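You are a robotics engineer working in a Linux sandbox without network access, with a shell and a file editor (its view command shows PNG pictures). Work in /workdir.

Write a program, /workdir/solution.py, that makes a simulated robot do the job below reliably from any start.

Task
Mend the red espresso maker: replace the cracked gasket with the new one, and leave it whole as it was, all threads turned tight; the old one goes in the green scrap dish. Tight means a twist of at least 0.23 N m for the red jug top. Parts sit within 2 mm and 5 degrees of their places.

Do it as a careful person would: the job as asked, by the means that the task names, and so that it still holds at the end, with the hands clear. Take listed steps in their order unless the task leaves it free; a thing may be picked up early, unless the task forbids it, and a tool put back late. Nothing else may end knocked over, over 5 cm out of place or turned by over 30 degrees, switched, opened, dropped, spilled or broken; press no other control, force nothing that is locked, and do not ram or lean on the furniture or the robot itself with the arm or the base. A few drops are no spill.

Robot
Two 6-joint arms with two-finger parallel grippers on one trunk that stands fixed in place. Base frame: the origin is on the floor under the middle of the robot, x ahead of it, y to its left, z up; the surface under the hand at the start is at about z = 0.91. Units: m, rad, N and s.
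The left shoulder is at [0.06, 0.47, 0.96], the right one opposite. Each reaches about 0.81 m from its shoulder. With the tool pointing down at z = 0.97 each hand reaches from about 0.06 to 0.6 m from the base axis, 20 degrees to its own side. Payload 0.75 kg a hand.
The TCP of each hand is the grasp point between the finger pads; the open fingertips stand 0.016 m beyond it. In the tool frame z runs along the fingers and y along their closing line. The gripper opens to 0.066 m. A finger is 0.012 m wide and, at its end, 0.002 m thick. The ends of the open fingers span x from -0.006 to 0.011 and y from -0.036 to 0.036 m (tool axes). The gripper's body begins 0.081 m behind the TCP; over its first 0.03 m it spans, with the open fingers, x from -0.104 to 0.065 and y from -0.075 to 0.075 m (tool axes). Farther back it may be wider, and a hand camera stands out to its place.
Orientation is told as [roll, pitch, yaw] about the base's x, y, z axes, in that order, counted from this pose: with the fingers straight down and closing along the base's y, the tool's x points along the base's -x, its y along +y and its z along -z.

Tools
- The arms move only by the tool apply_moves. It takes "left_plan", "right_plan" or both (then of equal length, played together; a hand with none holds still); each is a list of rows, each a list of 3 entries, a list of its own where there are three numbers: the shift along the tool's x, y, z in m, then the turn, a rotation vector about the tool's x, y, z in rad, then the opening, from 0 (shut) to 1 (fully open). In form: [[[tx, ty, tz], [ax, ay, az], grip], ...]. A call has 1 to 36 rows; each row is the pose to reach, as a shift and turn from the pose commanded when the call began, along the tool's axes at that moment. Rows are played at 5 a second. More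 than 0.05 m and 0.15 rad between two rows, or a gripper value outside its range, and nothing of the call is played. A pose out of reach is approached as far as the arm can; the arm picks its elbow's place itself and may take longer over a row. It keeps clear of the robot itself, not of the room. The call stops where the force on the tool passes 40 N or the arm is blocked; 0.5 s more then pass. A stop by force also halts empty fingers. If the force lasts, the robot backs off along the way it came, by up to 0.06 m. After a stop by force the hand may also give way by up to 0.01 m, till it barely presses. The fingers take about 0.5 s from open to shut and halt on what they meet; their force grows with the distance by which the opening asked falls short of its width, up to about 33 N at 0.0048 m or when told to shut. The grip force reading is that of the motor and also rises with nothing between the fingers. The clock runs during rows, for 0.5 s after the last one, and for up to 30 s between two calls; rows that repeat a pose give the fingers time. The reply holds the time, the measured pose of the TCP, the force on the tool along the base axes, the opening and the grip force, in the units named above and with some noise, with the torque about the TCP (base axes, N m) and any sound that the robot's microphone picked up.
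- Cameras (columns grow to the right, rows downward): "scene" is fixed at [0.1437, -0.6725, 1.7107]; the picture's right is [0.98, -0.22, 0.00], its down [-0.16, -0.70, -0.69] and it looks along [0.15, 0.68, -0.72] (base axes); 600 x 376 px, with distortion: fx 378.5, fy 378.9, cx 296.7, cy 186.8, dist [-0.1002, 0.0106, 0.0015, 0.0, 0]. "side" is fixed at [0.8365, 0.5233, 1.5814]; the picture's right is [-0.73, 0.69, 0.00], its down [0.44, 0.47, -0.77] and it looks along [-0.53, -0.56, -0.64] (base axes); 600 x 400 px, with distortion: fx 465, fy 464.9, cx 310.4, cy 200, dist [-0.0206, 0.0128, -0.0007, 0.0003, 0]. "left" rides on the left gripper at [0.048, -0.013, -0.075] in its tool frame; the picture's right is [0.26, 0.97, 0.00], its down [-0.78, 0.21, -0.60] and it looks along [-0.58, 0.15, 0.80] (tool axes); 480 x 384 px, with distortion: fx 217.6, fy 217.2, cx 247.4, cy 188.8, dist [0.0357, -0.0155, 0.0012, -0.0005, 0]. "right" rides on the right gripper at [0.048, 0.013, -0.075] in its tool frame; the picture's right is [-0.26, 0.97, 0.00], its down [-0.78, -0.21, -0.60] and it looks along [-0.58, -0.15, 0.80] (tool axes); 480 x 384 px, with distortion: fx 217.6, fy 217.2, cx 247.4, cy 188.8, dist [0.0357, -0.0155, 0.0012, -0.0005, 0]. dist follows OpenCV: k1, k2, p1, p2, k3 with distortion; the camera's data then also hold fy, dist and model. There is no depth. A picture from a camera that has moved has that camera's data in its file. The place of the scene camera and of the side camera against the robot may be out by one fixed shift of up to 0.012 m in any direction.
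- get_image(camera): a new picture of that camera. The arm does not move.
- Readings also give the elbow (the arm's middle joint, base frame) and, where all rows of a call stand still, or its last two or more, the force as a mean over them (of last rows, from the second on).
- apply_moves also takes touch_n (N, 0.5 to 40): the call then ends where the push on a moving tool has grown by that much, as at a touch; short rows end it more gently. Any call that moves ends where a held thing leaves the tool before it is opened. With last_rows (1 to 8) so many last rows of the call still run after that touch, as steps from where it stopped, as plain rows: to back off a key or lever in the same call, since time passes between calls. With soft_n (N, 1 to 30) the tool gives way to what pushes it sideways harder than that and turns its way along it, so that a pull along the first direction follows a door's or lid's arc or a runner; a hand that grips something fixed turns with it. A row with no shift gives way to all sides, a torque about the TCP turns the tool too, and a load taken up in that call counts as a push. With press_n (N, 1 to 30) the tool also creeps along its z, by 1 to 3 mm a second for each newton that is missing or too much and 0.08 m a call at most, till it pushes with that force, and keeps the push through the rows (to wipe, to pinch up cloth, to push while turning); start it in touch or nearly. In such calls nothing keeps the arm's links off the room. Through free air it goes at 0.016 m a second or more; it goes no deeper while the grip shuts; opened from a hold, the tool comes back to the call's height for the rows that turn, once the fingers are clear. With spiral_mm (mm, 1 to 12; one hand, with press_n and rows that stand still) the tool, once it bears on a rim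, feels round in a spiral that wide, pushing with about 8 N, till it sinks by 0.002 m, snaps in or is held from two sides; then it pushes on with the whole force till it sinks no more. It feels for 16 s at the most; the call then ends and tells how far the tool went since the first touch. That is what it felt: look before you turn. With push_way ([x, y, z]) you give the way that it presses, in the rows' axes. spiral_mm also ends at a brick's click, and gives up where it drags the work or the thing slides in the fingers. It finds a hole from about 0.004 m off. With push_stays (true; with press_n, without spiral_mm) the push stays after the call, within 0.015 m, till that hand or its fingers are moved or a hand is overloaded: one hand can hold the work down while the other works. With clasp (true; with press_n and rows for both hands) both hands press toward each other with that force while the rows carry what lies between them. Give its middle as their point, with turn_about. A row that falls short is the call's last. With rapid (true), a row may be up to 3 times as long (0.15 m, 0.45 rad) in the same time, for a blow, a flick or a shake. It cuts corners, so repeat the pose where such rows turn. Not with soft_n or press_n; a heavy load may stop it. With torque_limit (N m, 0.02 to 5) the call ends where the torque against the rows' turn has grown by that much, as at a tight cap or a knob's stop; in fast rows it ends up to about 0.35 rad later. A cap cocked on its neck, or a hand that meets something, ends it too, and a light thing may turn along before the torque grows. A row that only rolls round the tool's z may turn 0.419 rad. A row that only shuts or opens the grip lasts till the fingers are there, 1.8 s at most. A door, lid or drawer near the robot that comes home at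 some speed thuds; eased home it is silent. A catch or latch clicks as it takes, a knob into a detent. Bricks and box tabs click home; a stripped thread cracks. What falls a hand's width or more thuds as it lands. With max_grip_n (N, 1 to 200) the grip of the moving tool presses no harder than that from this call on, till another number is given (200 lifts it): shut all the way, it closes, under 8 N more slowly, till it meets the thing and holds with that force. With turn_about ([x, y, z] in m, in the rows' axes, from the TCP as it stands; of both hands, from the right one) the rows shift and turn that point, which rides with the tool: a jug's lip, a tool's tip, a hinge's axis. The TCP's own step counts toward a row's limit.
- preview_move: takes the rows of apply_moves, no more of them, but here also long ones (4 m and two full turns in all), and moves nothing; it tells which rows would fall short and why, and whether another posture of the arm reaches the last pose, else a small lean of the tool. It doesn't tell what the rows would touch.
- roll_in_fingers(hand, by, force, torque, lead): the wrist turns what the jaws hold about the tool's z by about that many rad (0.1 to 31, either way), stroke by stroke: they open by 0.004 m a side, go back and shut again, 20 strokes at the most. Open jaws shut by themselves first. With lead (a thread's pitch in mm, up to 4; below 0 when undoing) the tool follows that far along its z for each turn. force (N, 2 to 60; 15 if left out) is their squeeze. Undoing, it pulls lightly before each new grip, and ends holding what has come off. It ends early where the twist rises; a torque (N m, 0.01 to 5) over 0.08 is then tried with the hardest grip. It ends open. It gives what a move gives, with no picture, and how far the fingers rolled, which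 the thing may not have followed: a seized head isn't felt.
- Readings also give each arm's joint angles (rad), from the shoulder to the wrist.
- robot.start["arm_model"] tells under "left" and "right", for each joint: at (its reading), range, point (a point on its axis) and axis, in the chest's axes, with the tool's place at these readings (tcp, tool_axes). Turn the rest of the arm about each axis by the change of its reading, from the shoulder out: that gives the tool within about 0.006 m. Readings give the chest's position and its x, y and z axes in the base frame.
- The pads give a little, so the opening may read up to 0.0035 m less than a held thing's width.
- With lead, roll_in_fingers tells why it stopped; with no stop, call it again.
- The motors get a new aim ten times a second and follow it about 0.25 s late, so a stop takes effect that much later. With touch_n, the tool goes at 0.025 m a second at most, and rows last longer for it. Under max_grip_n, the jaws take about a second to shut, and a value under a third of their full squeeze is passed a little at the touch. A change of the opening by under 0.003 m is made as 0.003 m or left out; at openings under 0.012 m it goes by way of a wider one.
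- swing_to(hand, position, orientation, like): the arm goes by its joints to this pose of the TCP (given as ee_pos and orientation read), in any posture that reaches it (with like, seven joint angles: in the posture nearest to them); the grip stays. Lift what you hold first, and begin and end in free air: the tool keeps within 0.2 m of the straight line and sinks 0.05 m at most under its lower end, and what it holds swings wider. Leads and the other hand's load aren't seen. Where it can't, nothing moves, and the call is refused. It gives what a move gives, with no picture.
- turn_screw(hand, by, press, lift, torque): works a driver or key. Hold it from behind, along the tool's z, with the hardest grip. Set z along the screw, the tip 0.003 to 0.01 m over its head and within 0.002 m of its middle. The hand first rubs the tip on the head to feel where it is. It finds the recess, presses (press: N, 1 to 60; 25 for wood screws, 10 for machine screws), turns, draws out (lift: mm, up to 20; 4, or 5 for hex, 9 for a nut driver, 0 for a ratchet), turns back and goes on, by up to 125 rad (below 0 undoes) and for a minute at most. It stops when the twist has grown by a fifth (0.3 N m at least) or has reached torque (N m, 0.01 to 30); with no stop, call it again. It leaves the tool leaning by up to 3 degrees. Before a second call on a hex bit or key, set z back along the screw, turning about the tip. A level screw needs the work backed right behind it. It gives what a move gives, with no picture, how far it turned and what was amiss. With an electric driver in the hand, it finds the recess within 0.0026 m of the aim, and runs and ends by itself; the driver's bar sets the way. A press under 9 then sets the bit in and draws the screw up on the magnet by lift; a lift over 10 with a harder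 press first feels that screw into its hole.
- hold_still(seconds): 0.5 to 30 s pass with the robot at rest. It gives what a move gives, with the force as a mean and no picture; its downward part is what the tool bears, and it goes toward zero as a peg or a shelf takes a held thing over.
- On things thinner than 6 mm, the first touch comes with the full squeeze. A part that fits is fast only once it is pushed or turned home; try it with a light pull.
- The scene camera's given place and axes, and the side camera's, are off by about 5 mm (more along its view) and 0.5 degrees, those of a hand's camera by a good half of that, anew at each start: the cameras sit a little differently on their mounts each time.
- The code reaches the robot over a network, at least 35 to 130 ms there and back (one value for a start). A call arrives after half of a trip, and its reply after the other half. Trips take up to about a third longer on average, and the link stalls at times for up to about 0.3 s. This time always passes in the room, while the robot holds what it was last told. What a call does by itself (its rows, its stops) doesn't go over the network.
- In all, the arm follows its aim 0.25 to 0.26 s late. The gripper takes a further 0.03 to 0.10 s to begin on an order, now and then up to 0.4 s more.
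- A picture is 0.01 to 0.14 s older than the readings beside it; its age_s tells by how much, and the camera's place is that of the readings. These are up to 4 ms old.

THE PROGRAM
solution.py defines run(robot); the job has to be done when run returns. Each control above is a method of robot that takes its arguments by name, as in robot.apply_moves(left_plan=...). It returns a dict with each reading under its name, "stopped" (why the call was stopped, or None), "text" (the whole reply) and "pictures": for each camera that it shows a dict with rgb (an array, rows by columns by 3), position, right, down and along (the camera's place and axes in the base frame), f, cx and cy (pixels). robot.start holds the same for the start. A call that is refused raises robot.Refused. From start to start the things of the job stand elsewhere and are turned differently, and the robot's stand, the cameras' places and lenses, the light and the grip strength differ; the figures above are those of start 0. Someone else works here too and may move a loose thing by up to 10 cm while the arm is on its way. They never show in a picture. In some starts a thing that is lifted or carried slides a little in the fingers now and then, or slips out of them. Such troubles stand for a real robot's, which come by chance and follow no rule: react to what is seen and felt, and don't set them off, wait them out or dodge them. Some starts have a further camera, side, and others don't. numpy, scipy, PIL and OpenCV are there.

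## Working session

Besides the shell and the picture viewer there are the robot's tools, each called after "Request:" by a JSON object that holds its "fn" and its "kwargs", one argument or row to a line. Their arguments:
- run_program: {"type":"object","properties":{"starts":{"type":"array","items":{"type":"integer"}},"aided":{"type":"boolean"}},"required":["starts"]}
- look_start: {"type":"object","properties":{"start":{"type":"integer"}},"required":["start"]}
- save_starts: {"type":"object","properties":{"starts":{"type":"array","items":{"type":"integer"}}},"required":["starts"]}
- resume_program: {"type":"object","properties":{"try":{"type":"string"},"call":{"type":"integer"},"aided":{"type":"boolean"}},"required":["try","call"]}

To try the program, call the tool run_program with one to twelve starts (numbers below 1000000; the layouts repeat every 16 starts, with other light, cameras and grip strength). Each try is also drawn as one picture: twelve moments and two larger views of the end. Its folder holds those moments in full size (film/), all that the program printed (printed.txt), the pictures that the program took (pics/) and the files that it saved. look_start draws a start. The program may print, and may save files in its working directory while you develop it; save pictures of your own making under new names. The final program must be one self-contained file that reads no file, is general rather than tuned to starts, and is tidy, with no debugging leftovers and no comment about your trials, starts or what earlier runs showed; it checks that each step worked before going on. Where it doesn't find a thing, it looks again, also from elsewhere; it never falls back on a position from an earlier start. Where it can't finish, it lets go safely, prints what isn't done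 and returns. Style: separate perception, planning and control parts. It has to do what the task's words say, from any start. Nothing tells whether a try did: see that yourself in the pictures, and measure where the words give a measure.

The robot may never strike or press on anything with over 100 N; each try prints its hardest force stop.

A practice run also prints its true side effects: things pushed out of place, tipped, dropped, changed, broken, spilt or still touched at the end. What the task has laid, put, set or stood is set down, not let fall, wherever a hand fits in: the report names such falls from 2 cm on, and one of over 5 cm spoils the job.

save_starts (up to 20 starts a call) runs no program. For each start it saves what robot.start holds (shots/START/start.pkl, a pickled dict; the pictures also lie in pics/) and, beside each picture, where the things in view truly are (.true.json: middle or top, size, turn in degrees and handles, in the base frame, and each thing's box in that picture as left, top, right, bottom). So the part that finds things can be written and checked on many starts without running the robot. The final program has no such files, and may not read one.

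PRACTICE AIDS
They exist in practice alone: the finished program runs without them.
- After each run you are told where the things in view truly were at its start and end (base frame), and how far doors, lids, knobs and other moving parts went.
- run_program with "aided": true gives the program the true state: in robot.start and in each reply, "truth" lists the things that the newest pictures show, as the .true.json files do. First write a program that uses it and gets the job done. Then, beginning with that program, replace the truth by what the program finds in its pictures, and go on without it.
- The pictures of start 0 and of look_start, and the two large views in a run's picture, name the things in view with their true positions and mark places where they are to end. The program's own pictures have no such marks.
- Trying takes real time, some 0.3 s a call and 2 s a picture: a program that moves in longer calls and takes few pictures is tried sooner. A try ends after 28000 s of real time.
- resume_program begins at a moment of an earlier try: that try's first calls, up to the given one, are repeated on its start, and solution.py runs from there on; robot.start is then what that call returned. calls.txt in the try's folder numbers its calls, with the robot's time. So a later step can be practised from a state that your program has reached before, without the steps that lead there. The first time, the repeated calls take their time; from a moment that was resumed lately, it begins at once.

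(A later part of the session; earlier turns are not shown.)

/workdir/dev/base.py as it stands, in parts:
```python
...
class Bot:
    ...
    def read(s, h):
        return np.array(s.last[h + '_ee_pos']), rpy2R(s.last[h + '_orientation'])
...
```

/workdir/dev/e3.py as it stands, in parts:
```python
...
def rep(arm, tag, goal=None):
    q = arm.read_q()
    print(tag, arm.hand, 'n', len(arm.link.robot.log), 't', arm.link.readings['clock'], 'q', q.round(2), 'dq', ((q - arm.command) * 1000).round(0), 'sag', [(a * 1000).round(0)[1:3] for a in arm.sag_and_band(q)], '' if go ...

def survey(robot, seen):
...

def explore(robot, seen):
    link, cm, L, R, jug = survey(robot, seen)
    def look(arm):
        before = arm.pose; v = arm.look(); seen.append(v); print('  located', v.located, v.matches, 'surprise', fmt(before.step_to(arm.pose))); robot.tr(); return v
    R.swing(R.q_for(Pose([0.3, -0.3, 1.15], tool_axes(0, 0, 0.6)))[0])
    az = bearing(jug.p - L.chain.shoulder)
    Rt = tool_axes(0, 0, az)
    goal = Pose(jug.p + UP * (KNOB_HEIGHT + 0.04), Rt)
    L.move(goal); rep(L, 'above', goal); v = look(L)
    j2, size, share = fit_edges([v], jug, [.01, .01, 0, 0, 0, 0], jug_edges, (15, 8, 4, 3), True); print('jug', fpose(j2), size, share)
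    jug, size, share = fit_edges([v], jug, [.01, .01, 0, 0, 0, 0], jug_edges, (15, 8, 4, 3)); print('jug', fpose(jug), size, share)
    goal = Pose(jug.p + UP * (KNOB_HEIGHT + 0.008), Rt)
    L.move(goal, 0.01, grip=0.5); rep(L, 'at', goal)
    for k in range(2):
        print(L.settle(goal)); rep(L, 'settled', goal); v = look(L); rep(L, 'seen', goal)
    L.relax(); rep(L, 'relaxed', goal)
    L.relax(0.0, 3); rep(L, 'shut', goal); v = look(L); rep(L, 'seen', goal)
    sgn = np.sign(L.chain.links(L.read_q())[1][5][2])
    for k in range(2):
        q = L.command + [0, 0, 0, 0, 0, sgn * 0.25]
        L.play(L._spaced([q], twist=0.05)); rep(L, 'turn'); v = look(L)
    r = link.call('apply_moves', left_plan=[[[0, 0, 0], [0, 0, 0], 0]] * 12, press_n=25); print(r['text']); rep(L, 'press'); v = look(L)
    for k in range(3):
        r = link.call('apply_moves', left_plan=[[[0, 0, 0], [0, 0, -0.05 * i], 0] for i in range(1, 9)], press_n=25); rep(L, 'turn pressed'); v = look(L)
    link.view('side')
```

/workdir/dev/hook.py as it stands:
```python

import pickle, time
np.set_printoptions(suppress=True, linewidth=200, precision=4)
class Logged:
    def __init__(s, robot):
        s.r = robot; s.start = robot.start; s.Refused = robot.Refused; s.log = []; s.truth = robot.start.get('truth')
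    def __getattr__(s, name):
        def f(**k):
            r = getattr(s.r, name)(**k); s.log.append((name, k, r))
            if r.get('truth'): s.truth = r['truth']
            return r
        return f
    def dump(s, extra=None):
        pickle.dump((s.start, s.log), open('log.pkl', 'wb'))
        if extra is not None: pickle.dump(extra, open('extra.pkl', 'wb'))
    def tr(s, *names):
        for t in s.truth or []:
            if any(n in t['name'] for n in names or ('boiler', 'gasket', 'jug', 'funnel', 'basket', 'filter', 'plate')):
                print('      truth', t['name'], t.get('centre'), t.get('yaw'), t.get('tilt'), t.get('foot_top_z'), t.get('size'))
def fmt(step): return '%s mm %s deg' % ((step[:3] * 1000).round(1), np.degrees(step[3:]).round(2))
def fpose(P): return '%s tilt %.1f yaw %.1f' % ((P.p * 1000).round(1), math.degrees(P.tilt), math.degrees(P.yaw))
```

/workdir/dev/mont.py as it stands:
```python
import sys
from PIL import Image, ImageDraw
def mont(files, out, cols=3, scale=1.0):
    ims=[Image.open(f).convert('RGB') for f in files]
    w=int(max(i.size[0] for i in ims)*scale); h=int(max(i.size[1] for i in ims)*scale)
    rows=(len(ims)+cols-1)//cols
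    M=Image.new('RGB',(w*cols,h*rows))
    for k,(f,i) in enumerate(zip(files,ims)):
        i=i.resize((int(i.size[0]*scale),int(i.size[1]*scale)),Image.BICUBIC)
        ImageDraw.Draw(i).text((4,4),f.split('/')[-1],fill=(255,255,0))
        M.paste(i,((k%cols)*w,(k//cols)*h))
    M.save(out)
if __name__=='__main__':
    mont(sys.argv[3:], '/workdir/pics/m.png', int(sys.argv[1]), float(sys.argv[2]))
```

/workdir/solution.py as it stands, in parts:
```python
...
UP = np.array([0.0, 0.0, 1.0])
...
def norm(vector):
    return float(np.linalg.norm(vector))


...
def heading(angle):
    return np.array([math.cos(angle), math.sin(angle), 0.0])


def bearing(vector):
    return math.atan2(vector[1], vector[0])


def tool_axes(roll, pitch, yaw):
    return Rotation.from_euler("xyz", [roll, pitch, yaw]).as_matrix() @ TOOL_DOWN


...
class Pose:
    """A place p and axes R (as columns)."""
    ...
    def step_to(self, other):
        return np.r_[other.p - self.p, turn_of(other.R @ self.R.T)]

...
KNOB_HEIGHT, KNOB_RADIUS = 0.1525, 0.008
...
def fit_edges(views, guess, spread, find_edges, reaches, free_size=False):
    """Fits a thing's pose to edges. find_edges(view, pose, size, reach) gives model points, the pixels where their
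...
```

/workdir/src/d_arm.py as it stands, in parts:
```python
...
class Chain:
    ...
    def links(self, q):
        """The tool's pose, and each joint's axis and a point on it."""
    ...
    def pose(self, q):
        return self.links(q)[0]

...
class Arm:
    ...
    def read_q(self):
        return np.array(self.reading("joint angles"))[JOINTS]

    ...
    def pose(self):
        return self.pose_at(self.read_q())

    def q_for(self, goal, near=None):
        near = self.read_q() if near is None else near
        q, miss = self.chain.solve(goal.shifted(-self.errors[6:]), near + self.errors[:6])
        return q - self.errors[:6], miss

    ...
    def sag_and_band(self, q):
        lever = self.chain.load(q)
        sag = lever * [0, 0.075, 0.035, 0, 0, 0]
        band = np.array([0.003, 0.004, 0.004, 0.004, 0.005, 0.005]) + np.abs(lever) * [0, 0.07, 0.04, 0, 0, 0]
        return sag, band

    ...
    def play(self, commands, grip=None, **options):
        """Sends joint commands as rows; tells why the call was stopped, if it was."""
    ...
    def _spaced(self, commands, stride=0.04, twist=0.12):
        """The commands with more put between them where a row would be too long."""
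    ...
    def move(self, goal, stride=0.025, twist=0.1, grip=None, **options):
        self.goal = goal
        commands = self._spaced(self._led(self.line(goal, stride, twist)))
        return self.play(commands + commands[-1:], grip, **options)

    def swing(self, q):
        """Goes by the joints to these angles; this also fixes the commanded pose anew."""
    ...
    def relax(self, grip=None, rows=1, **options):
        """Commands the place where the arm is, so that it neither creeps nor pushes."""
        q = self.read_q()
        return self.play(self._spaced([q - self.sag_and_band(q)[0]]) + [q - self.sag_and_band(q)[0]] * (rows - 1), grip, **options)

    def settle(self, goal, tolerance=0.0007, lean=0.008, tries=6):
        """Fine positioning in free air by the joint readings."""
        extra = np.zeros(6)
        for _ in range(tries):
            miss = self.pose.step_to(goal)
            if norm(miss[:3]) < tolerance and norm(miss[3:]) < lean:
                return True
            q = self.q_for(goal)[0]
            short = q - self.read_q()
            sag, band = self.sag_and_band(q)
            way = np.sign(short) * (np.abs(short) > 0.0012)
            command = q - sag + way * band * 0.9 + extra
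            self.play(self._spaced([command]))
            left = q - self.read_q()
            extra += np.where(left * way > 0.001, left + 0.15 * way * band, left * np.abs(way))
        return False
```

Request:
{"fn": "run_program", "kwargs": {
  "starts": [0],
  "aided": true
}}

```text
start 0: the program ran to its end; ended at 44 s after 38 calls; force stops 0; side effects: sp top is still touched; picture: runs/004_start0/film.png
truly, at the start (base frame, m): two-cup boiler middle [0.379, 0.115, 0.939], turned -136.0 degrees; new gasket middle [0.442, -0.023, 0.932], turned -96.0 degrees; red jug top middle [0.387, 0.123, 1.013], turned -136.0 degrees; scrap top [0.485, 0.299, 0.914], turned 148.0 degrees; green scrap dish middle [0.485, 0.299, 0.919], turned 148.0 degrees; spares box middle [0.442, -0.023, 0.92], turned -96.0 degrees; kitchen scale tare button middle [0.664, 0.185, 0.929], slid to -0.0 (shut 0.0, open 0.002)
truly, at the end (base frame, m): two-cup boiler middle [0.374, 0.114, 0.939], turned -89.0 degrees; new gasket middle [0.442, -0.023, 0.932], turned -96.0 degrees; red jug top middle [0.374, 0.125, 1.013], turned -89.0 degrees; scrap top [0.485, 0.299, 0.914], turned 148.0 degrees; spares box middle [0.442, -0.023, 0.92], turned -96.0 degrees; green scrap dish middle [0.485, 0.299, 0.919], turned 148.0 degrees; kitchen scale tare button middle [0.664, 0.185, 0.929], slid to -0.0 (shut 0.0, open 0.002); saucer middle [0.7, 0.05, 0.918], turned -90.0 degrees; pantry cupboard drawer middle [0.54, 0.285, 0.781], slid to 0.0 (shut 0.0, open 0.475); saucer middle [0.68, -0.09, 0.918], turned -90.0 degrees; espresso cup middle [0.645, -0.27, 0.938], turned 150.0 degrees; kitchen scale middle [0.75, 0.24, 0.919], turned -90.0 degrees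; top cutlery unit drawer middle [0.54, -0.148, 0.78], slid to 0.0 (shut 0.0, open 0.475)
truly, parts that move: kitchen scale tare button slides from 0 (shut) to 2 (open) mm: -0 at the start, -0 to -0 on the way, -0 at the end; pantry cupboard drawer slides from 0 (shut) to 475 (open) mm: 0 at the start, 0 to 0 on the way, 0 at the end; top cutlery unit drawer slides from 0 (shut) to 475 (open) mm: 0 at the start, 0 to 0 on the way, 0 at the end
 0.0
right_joint angles: [0.614, -0.218, 0.0, 1.51, -0.026, 1.829, 0.045]
right_elbow: [0.055, -0.474, 1.2662]
left joints allow a turn about the tool's z of: [3.491, -2.443]
chest position: [-0.0003, -0.0002, 0.96]
chest axes: [[1.0, 0.0, 0.0003], [0.0, 1.0, 0.0001], [-0.0003, -0.0001, 1.0]]
press left n 30 t 34.9 q [0.79 0.36 1.06 0.11 1.65 0.48] dq [   1.  -58.  150.   -5. -143.   -6.] sag [array([25.,  7.]), array([28., 12.])]  F [7.5, -4.9, 31.5] T [0.64, 0.2, 0.03] o 0.015 33.3 None
  located True 327 surprise [-0.1 -0.6  0.5] mm [-0.13 -0.01 -0.07] deg
      truth two-cup boiler [0.378, 0.114, 0.939] -107.0 0 [0.91, 0.968] [0.077, 0.077, 0.058]
      truth new gasket [0.442, -0.023, 0.932] -96.0 0 [0.93, 0.933] [0.057, 0.057, 0.004]
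      truth red jug top [0.382, 0.125, 1.013] -108.0 0 [0.959, 1.067] [0.117, 0.074, 0.107]
turn pressed left n 32 t 37.5 q [0.79 0.35 1.06 0.1  1.64 0.86] dq [   1.  -63.  157.  -15. -152.  366.] sag [array([25.,  7.]), array([27., 12.])]  F [1.9, 3.0, 25.9] T [0.38, -0.21, -0.34] o 0.0151 33.2 None
  located True 369 surprise [ 0.   0.5 -0.1] mm [0.03 0.01 0.12] deg
      truth two-cup boiler [0.379, 0.115, 0.939] -104.0 0 [0.91, 0.968] [0.077, 0.077, 0.058]
      truth new gasket [0.442, -0.023, 0.932] -96.0 0 [0.93, 0.933] [0.057, 0.057, 0.004]
      truth red jug top [0.381, 0.127, 1.013] -104.0 0 [0.959, 1.067] [0.117, 0.074, 0.107]
turn pressed left n 34 t 40.1 q [0.79 0.35 1.07 0.09 1.64 1.25] dq [  -2.  -69.  164.  -19. -152.  760.] sag [array([25.,  7.]), array([27., 12.])]  F [7.1, 1.0, 37.2] T [0.79, 0.19, -0.32] o 0.0151 32.8 None
  located True 523 surprise [-0.1  0.1 -0.6] mm [0.03 0.02 0.04] deg
      truth two-cup boiler [0.378, 0.117, 0.939] -99.0 0 [0.91, 0.968] [0.077, 0.077, 0.058]
      truth new gasket [0.442, -0.023, 0.932] -96.0 0 [0.93, 0.933] [0.057, 0.057, 0.004]
      truth red jug top [0.38, 0.128, 1.013] -99.0 0 [0.959, 1.067] [0.117, 0.074, 0.107]
turn pressed left n 36 t 43.0 q [0.79 0.34 1.08 0.1  1.64 1.66] dq [   0.  -76.  174.  -10. -155. 1167.] sag [array([25.,  7.]), array([27., 12.])]  F [-1.5, 6.3, 25.8] T [0.32, -0.1, -0.23] o 0.015 33.2 None
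  located True 392 surprise [-0.4  0.3  0.1] mm [0.01 0.05 0.04] deg
      truth two-cup boiler [0.374, 0.114, 0.939] -90.0 0 [0.91, 0.968] [0.077, 0.077, 0.058]
      truth new gasket [0.442, -0.023, 0.932] -96.0 0 [0.93, 0.933] [0.057, 0.057, 0.004]
      truth red jug top [0.374, 0.125, 1.013] -90.0 0 [0.959, 1.067] [0.117, 0.074, 0.107]
```

```bash
cd /workdir; grep -v "new gasket" runs/004_start0/printed.txt | head -60 | cut -c1-260; ls runs/004_start0/pics | grep png | tr '\n' ' '
```

```text
jug [381.3 120.3 910. ] tilt 0.0 yaw 0.0
swing left n 1 t 1.5 q [ 0.32 -0.21  1.5   0.    1.85  0.02] dq [ 4. 29. -3. -0.  2.  7.] sag [array([14.,  7.]), array([17., 11.])] [-0.1 -0.4  0.1] mm [-0.05 -0.17  0.05] deg F [5.5, -2.6, 4.7] T [-0.02, -0.03, 0.02] o 0.066 0.0 None
  located True 297 [ 0.8  0.9 -3.1] mm [ 5.78 -3.11  0.9 ] deg
swing left n 3 t 3.5 q [0.73 0.16 1.06 0.12 1.94 0.05] dq [-8. -1. 21. -1. -6. -2.] sag [array([21.,  6.]), array([23., 11.])] [ 1.   1.  -1.4] mm [0.03 0.27 0.43] deg F [-6.0, 5.7, -5.3] T [-0.01, -0.11, 0.06] o 0.066 0.0 None
  located True 767 [-3.4 -4.2 -5.4] mm [ 4.19 -4.77  1.24] deg
mount [ 0.5 -3.9  2.8] mm [-0.36  0.01 -0.19] deg
swing right n 5 t 6.0 q [ 0.7  -0.01  1.28  0.    1.87  0.  ] dq [-6.  3. 13.  0.  7.  2.] sag [array([18.,  7.]), array([20., 11.])] [ 1.2  0.6 -0.5] mm [ 0.03  0.22 -0.17] deg F [-4.8, -3.2, -5.5] T [-0.13, 0.1, -0.02] o 0.066 0.0 None
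  located True 542 [ 2.6 -3.7 10. ] mm [0.44 1.49 2.49] deg
swing right n 7 t 8.5 q [ 1.03  0.51  0.56 -0.03  2.07  0.07] dq [-3. -0. 20.  2. -7. -1.] sag [array([26.,  6.]), array([28., 11.])] [ 0.6  0.4 -1.9] mm [-0.21  0.03 -0.29] deg F [-5.9, -10.4, -8.7] T [0.16, -0.07, 0.02] o 0.066 0.1 None
  located True 1038 [ 6.6 -3.1 11. ] mm [-0.2   1.42  2.75] deg
mount [ 4.3  0.1 -5. ] mm [ 0.11 -0.06  0.02] deg
jug [381.1 123.8 910. ] tilt 0.0 yaw 0.0 1.0050216425307876 0.6168582375478927
jug [381.1 123.8 910. ] tilt 0.0 yaw 44.0
errors [ 1.69  0.38 -0.32 -6.19 -0.79  0.26] [-4.   1.7  1. ]
errors [-0.56 -0.4   0.65  1.53  0.66 -2.46] [7.6 8.2 2.9]
above left n 10 t 15.1 q [ 0.79  0.5   0.7   0.1   1.96 -0.01] dq [-2.  8.  2. -1.  8.  7.] sag [array([26.,  6.]), array([29., 11.])] [ 0.4  0.1 -0.5] mm [0.53 0.12 0.15] deg F [-8.6, 9.4, -7.0] T [-0.06, -0.12, 0.02] o 0.066 0.0 None
  located True 674 surprise [ 0.4  0.1 -0.3] mm [ 0.05 -0.    0.13] deg
      truth two-cup boiler [0.379, 0.115, 0.939] -136.0 0 [0.91, 0.968] [0.077, 0.077, 0.058]
      truth red jug top [0.387, 0.123, 1.013] -136.0 0 [0.959, 1.066] [0.117, 0.074, 0.107]
jug [381.  123.1 910. ] tilt 0.0 yaw 44.0 0.9993058670229025 0.9238095238095239
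jug [381.  123.1 910. ] tilt 0.0 yaw 44.0 0.9999999984036783 0.9333333333333333
at left n 12 t 17.6 q [ 0.79  0.43  0.92  0.11  1.8  -0.01] dq [-0. 40.  2. -3.  2.  2.] sag [array([26.,  7.]), array([28., 12.])] [-1.1  1.5  4.9] mm [-0.44 -0.47 -0.11] deg F [9.0, -8.4, 5.0] T [0.18, 0.08, 0.01] o 0.033 0.0 None
False
settled left n 18 t 22.6 q [ 0.79  0.43  0.91  0.11  1.8  -0.01] dq [-0. 45.  4. -1. -1.  8.] sag [array([26.,  7.]), array([28., 12.])] [-0.6 -0.2  6.9] mm [-0.93 -0.62 -0.05] deg F [8.2, -8.4, 5.0] T [0.15, 0.05, 0.02] o 0.033 0.0 None
  located True 419 surprise [-0.1  0.3  0.6] mm [-0.03 -0.03 -0.02] deg
      truth two-cup boiler [0.379, 0.115, 0.939] -136.0 0 [0.91, 0.968] [0.077, 0.077, 0.058]
      truth red jug top [0.387, 0.123, 1.013] -136.0 0 [0.959, 1.066] [0.117, 0.074, 0.107]
seen left n 19 t 22.6 q [ 0.79  0.43  0.91  0.11  1.8  -0.01] dq [-0. 45.  4. -1. -1.  8.] sag [array([26.,  7.]), array([28., 12.])] [-0.7  0.1  7.5] mm [-0.95 -0.65 -0.07] deg F [8.2, -8.4, 5.0] T [0.15, 0.05, 0.02] o 0.033 0.0 None
True
settled left n 21 t 24.7 q [ 0.79  0.44  0.91  0.11  1.8  -0.01] dq [ -0.  27.  29.  -2. -10.  -4.] sag [array([26.,  7.]), array([28., 12.])] [-0.3 -0.6 -0.1] mm [-0.2   0.13 -0.02] deg F [-1.8, 1.6, -3.2] T [0.11, 0.07, -0.04] o 0.033 0.1 None
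  located True 429 surprise [-0.2 -0.2 -1. ] mm [0.1  0.06 0.05] deg
      truth two-cup boiler [0.379, 0.115, 0.939] -136.0 0 [0.91, 0.968] [0.077, 0.077, 0.058]
      truth red jug top [0.387, 0.123, 1.013] -136.0 0 [0.959, 1.066] [0.117, 0.074, 0.107]
seen left n 22 t 24.7 q [ 0.79  0.44  0.91  0.11  1.8  -0.01] dq [ -0.  27.  29.  -2. -10.  -4.] sag [array([26.,  7.]), array([28., 12.])] [-0.5 -0.8 -1.1] mm [-0.09  0.2   0.03] deg F [-1.8, 1.6, -3.2] T [0.11, 0.07, -0.04] o 0.033 0.1 None
relaxed left n 23 t 26.1 q [ 0.79  0.44  0.91  0.11  1.8  -0.01] dq [ 0. 26.  9.  0. -5.  0.] sag [array([26.,  7.]), array([28., 12.])] [ 0.  -1.3 -1.6] mm [-0.22  0.08  0.03] deg F [5.3, -6.9, 3.4] T [0.11, 0.1, -0.02] o 0.033 0.1 None
shut left n 24 t 27.2 q [ 0.79  0.44  0.92  0.11  1.8  -0.01] dq [ 0. 26.  9.  0.  0.  0.] sag [array([26.,  7.]), array([28., 12.])] [-0.2 -1.1 -2.2] mm [-0.13  0.16  0.03] deg F [6.9, -5.4, 6.0] T [0.03, 0.14, -0.01] o 0.0151 33.1 None
  located True 352 surprise [0.1 0.  0. ] mm [-0.03 -0.05  0.01] deg
      truth two-cup boiler [0.379, 0.115, 0.939] -136.0 0 [0.91, 0.968] [0.077, 0.077, 0.058]
      truth red jug top [0.387, 0.122, 1.013] -136.0 0 [0.959, 1.067] [0.117, 0.074, 0.107]
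seen left n 25 t 27.2 q [ 0.79  0.44  0.92  0.11  1.8  -0.01] dq [ 0. 26.  9.  0.  0.  0.] sag [array([26.,  7.]), array([28., 12.])] [-0.  -1.1 -2.2] mm [-0.16  0.1   0.04] deg F [6.9, -5.4, 6.0] T [0.03, 0.14, -0.01] o 0.0151 33.1 None
turn left n 26 t 29.5 q [0.79 0.44 0.92 0.11 1.8  0.24] dq [ 1. 26. 10.  0.  0. -4.] sag [array([26.,  7.]), array([28., 12.])]  F [1.8, -1.4, -0.8] T [0.07, 0.09, -0.04] o 0.0151 32.7 None
  located True 368 surprise [-0.1  0.3  0.3] mm [-0.02  0.03  0.06] deg
      truth two-cup boiler [0.377, 0.114, 0.939] -122.0 0 [0.91, 0.968] [0.077, 0.077, 0.058]
      truth red jug top [0.384, 0.124, 1.013] -122.0 0 [0.959, 1.067] [0.117, 0.074, 0.107]
turn left n 28 t 31.5 q [0.79 0.44 0.92 0.11 1.79 0.48] dq [ 0. 26. 10.  0. -4. -8.] sag [array([26.,  7.]), array([28., 12.])]  F [5.2, -4.6, 2.6] T [0.07, 0.07, -0.05] o 0.0151 33.2 None
  located True 342 surprise [-0.1  0.5 -0.1] mm [ 0.07 -0.   -0.03] deg
      truth two-cup boiler [0.378, 0.114, 0.939] -107.0 0 [0.91, 0.968] [0.077, 0.077, 0.058]
      truth red jug top [0.382, 0.125, 1.013] -107.0 0 [0.959, 1.066] [0.117, 0.074, 0.107]
clock: 34.9
left_ee_pos: [0.376, 0.1189, 1.0695]
left_orientation: [-0.129, -0.018, -0.319]
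left_force: [7.5, -4.9, 31.5]
left_mean force: [6.88, -5.9, 22.84]
left_torque: [0.64, 0.2, 0.03]
left_opening: 0.015
left_grasp_force: 33.3
left_joint angles: [0.792, 0.358, 0.0, 1.056, 0.108, 1.653, 0.485]
left_elbow: [0.173, 0.3549, 1.2201]
right_ee_pos: [0.2969, -0.3094, 1.1487]
right_orientation: [-0.025, -0.023, 0.56]
000_left.png 000_right.png 000_scene.png 000_side.png 002_left.png 004_left.png 007_right.png 009_right.png 013_left.png 022_left.png 026_left.png 029_left.png 032_left.png 034_left.png 037_left.png 039_left.png 042_left.png 044_left.png 045_side.png 
```

```bash
cd /workdir; python3 dev/mont.py 3 1.1 runs/004_start0/pics/0{13,26,29,37,44}_left.png runs/004_start0/pics/045_side.png
```

```text
(no output)
```

View /workdir/pics/m.png

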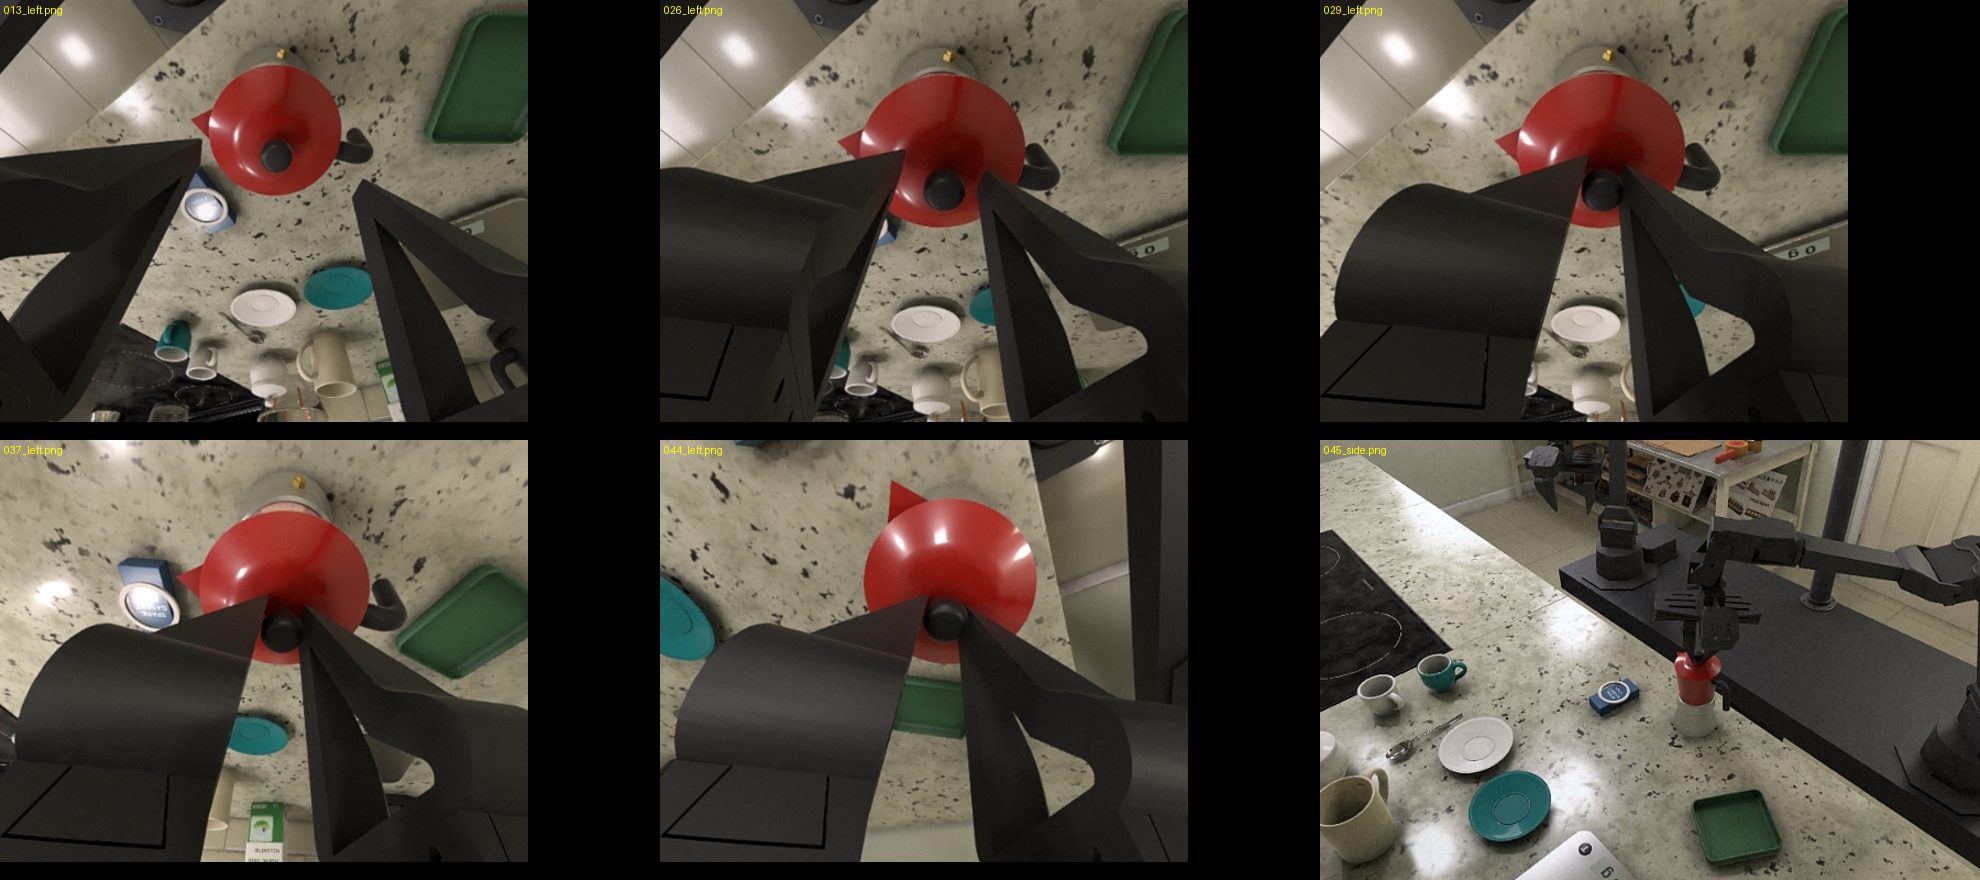

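```bash
cd /workdir; python3 - <<'EOF'
import re
s=open('src/d_arm.py').read()
i=s.index('    def settle(')
s=s[:i]+'''    def settle(self, goal, tolerance=0.0007, lean=0.01, tries=10):
        """Fine positioning in free air by the joint readings."""
        last, last_way = None, np.zeros(6)
        for _ in range(tries):
            miss = self.pose.step_to(goal)
            if norm(miss[:3]) < tolerance and norm(miss[3:]) < lean:
                return True
            q, now = self.q_for(goal)[0], self.read_q()
            short = q - now
            sag, band = self.sag_and_band(q)
            way = np.sign(short) * (np.abs(short) > 0.0013)
            stuck = np.zeros(6) if last is None else (way == last_way) & (np.abs(now - last) < 0.001)
            push = np.maximum((self.command + short - q + sag) * way + 0.12 * band * stuck, 0.55 * band)
            self.play(self._spaced([np.where(way != 0, q, now) - sag + way * np.minimum(push, 1.6 * band + 0.01)]))
            last, last_way = now, way
        return False


'''
s=s.replace('''        sag = lever * [0, 0.075, 0.035, 0, 0, 0]
        band = np.array([0.003, 0.004, 0.004, 0.004, 0.005, 0.005]) + np.abs(lever) * [0, 0.07, 0.04, 0, 0, 0]''','''        sag = lever * [0, 0.07, 0.04, 0, 0, 0]
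        band = np.array([0.003, 0.004, 0.004, 0.004, 0.005, 0.005]) + np.abs(lever) * [0, 0.055, 0.04, 0, 0, 0]''')
open('src/d_arm.py','w').write(s)
e=open('dev/e3.py').read()
e=e[:e.index('def explore')]
open('dev/common.py','w').write(e)
EOF
cat > dev/e4.py <<'EOF'
def explore(robot, seen):
    link, cm, L, R, jug = survey(robot, seen)
    def look(arm):
        before = arm.pose; v = arm.look(); seen.append(v); print('  located', v.located, v.matches, 'surprise', fmt(before.step_to(arm.pose))); robot.tr('boiler', 'jug', 'crack', 'funnel', 'basket'); return v
    az = bearing(jug.p - R.chain.shoulder)
    Rh = tool_axes(0, -math.radians(90 - 24), az)
    def hold_pose(jug, back, up=0.0):
        return Pose(jug.p + UP * (0.040 + up) - heading(az) * back - Rh @ [0.0045, 0, 0.0165], Rh)
    R.swing(R.q_for(Pose(jug.p + UP * 0.2 - heading(az) * 0.2, tool_axes(0, -0.5, az)))[0])
    R.move(hold_pose(jug, 0.10, 0.05)); rep(R, 'far', R.goal); v = look(R)
    j2, size, share = fit_edges([v], jug, [.01, .01, 0.005, 0, 0, 0], jug_edges, (15, 8, 4, 3)); print('jug', fpose(j2), size, share)
    R.move(hold_pose(jug, 0.06, 0.0)); rep(R, 'low', R.goal); v = look(R)
    R.move(hold_pose(jug, 0.035, 0.0), 0.01); rep(R, 'near', R.goal); print(R.settle(R.goal)); rep(R, 'near', R.goal); v = look(R)
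    j2, size, share = fit_edges([v], jug, [.002, .002, 0.002, 0, 0, 0], jug_edges, (15, 8, 4, 3)); print('jug', fpose(j2), size, share)
    for back in (0.015, 0.005, -0.003):
        R.move(hold_pose(jug, back, 0.0), 0.005); rep(R, 'in', R.goal); print(R.settle(R.goal)); rep(R, 'in', R.goal); v = look(R)
        j2, size, share = fit_edges([v], jug, [.002, .002, 0.002, 0, 0, 0], jug_edges, (15, 8, 4, 3)); print('jug', fpose(j2), size, share)
    R.relax(); R.relax(0.0, 4); rep(R, 'shut', R.goal); v = look(R)
    az = bearing(jug.p - L.chain.shoulder)
    Rt = tool_axes(0, 0, az - 0.5)
    goal = Pose(jug.p + UP * (KNOB_HEIGHT + 0.04), Rt)
    L.move(goal); rep(L, 'above', goal); v = look(L)
    jug, size, share = fit_edges([v], jug, [.01, .01, 0, 0, 0, 0], jug_edges, (15, 8, 4, 3)); print('jug', fpose(jug), size, share)
    goal = Pose(jug.p + UP * KNOB_HEIGHT - Rt @ [0.001, 0, 0.007], Rt)
    L.move(goal, 0.01, grip=0.5); rep(L, 'at', goal)
    print(L.settle(goal)); rep(L, 'settled', goal); v = look(L); rep(L, 'seen', goal)
    L.relax(); L.relax(0.0, 3); rep(L, 'shut', goal); v = look(L); rep(L, 'seen', goal)
    sgn = np.sign(L.chain.links(L.read_q())[1][5][2])
    for k in range(12):
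        q = L.command + [0, 0, 0, 0, 0, sgn * 0.06]
        L.play([q] * 4); rep(L, 'turn')
        if k % 3 == 2: v = look(L)
    look(R)
EOF
cat src/*.py dev/hook.py dev/common.py dev/e4.py > solution.py; python3 -c "import solution"
```

```text
(no output)
```

Request:
{"fn": "run_program", "kwargs": {
  "starts": [0],
  "aided": true
}}

```text
start 0: the program ran to its end; ended at 87 s after 86 calls; force stops 0; side effects: sp top is still touched; picture: runs/005_start0/film.png
truly, at the start (base frame, m): two-cup boiler middle [0.379, 0.115, 0.939], turned -136.0 degrees; new gasket middle [0.442, -0.023, 0.932], turned -96.0 degrees; red jug top middle [0.387, 0.123, 1.013], turned -136.0 degrees; scrap top [0.485, 0.299, 0.914], turned 148.0 degrees; green scrap dish middle [0.485, 0.299, 0.919], turned 148.0 degrees; spares box middle [0.442, -0.023, 0.92], turned -96.0 degrees; kitchen scale tare button middle [0.664, 0.185, 0.929], slid to -0.0 (shut 0.0, open 0.002)
truly, at the end (base frame, m): two-cup boiler middle [0.379, 0.116, 0.94], turned -135.0 degrees; new gasket middle [0.442, -0.023, 0.932], turned -96.0 degrees; red jug top middle [0.387, 0.124, 1.014], turned -135.0 degrees; scrap top [0.485, 0.299, 0.914], turned 148.0 degrees; spares box middle [0.442, -0.023, 0.92], turned -96.0 degrees; green scrap dish middle [0.485, 0.299, 0.919], turned 148.0 degrees; kitchen scale tare button middle [0.664, 0.185, 0.929], slid to -0.0 (shut 0.0, open 0.002); pantry cupboard drawer middle [0.54, 0.285, 0.781], slid to 0.0 (shut 0.0, open 0.475); saucer middle [0.7, 0.05, 0.918], turned -90.0 degrees; top cutlery unit drawer middle [0.54, -0.148, 0.78], slid to 0.0 (shut 0.0, open 0.475); saucer middle [0.68, -0.09, 0.918],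 turned -90.0 degrees; kitchen scale middle [0.75, 0.24, 0.919], turned -90.0 degrees; second cutlery unit drawer middle [0.54, -0.148, 0.637], slid to 0.0 (shut 0.0, open 0.475)
truly, parts that move: kitchen scale tare button slides from 0 (shut) to 2 (open) mm: -0 at the start, -0 to -0 on the way, -0 at the end; pantry cupboard drawer slides from 0 (shut) to 475 (open) mm: 0 at the start, 0 to 0 on the way, 0 at the end; top cutlery unit drawer slides from 0 (shut) to 475 (open) mm: 0 at the start, 0 to 0 on the way, 0 at the end; second cutlery unit drawer slides from 0 (shut) to 475 (open) mm: 0 at the start, 0 to 0 on the way, 0 at the end
[24.,  8.]), array([23., 12.])]  F [4.4, -4.3, 2.8] T [0.12, 0.12, -0.13] o 0.0151 33.4 None
turn left n 76 t 77.4 q [ 0.79  0.43  0.92  0.11  1.8  -0.17] dq [  0.  22.   8.  -2.   2. -15.] sag [array([24.,  8.]), array([23., 12.])]  F [-3.7, 3.9, -0.6] T [-0.15, -0.08, -0.16] o 0.0151 33.3 None
  located True 291 surprise [ 0.1 -0.5  0.4] mm [-0.1  -0.04 -0.01] deg
      truth two-cup boiler [0.379, 0.117, 0.94] -135.0 0 [0.91, 0.969] [0.077, 0.077, 0.058]
      truth red jug top [0.387, 0.124, 1.014] -135.0 0 [0.96, 1.068] [0.117, 0.074, 0.107]
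turn left n 78 t 79.3 q [ 0.79  0.43  0.92  0.11  1.8  -0.11] dq [  0.  22.   8.   0.   2. -20.] sag [array([24.,  8.]), array([23., 12.])]  F [5.0, -3.6, 2.7] T [0.16, 0.03, -0.14] o 0.0151 33.4 None
turn left n 79 t 80.7 q [ 0.79  0.43  0.92  0.11  1.8  -0.04] dq [  0.  22.   8.   0.   3. -12.] sag [array([24.,  8.]), array([23., 12.])]  F [-5.0, 5.6, -2.4] T [-0.17, -0.09, -0.21] o 0.015 32.7 None
turn left n 80 t 82.1 q [0.79 0.43 0.92 0.11 1.8  0.01] dq [  0.  22.   6.   2.   2. -15.] sag [array([24.,  8.]), array([23., 12.])]  F [-1.9, 1.6, -0.3] T [0.03, -0.08, -0.13] o 0.015 33.4 None
  located True 259 surprise [ 0.1  0.6 -0.5] mm [ 0.15  0.01 -0.  ] deg
      truth two-cup boiler [0.379, 0.117, 0.94] -135.0 1 [0.91, 0.969] [0.077, 0.077, 0.058]
      truth red jug top [0.387, 0.124, 1.014] -135.0 1 [0.96, 1.068] [0.117, 0.074, 0.107]
turn left n 82 t 84.0 q [0.79 0.43 0.92 0.11 1.8  0.08] dq [ 0. 22.  6.  0.  5. -8.] sag [array([24.,  8.]), array([23., 12.])]  F [-3.4, 4.3, -0.3] T [0.02, 0.02, -0.14] o 0.015 33.0 None
turn left n 83 t 85.3 q [0.79 0.43 0.92 0.11 1.8  0.13] dq [  0.  22.   6.   0.   0. -13.] sag [array([24.,  8.]), array([23., 12.])]  F [3.6, -3.3, 0.1] T [0.11, 0.14, -0.17] o 0.0151 33.1 None
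turn left n 84 t 86.7 q [0.79 0.43 0.92 0.11 1.8  0.19] dq [  0.  22.   6.   0.   3. -13.] sag [array([24.,  8.]), array([23., 12.])]  F [0.1, 0.3, 0.2] T [-0.11, 0.01, -0.18] o 0.0151 33.1 None
  located True 256 surprise [-0.1 -0.2 -0. ] mm [-0.07 -0.03 -0.07] deg
      truth two-cup boiler [0.379, 0.116, 0.94] -135.0 1 [0.91, 0.969] [0.077, 0.077, 0.058]
      truth red jug top [0.387, 0.124, 1.014] -135.0 1 [0.96, 1.068] [0.117, 0.074, 0.107]
  located True 127 surprise [ 0.1 -0.3 -0.5] mm [-0.07  0.09 -0.05] deg
      truth two-cup boiler [0.379, 0.116, 0.94] -135.0 1 [0.91, 0.969] [0.077, 0.077, 0.058]
      truth red jug top [0.387, 0.124, 1.014] -135.0 1 [0.96, 1.068] [0.117, 0.074, 0.107]
```

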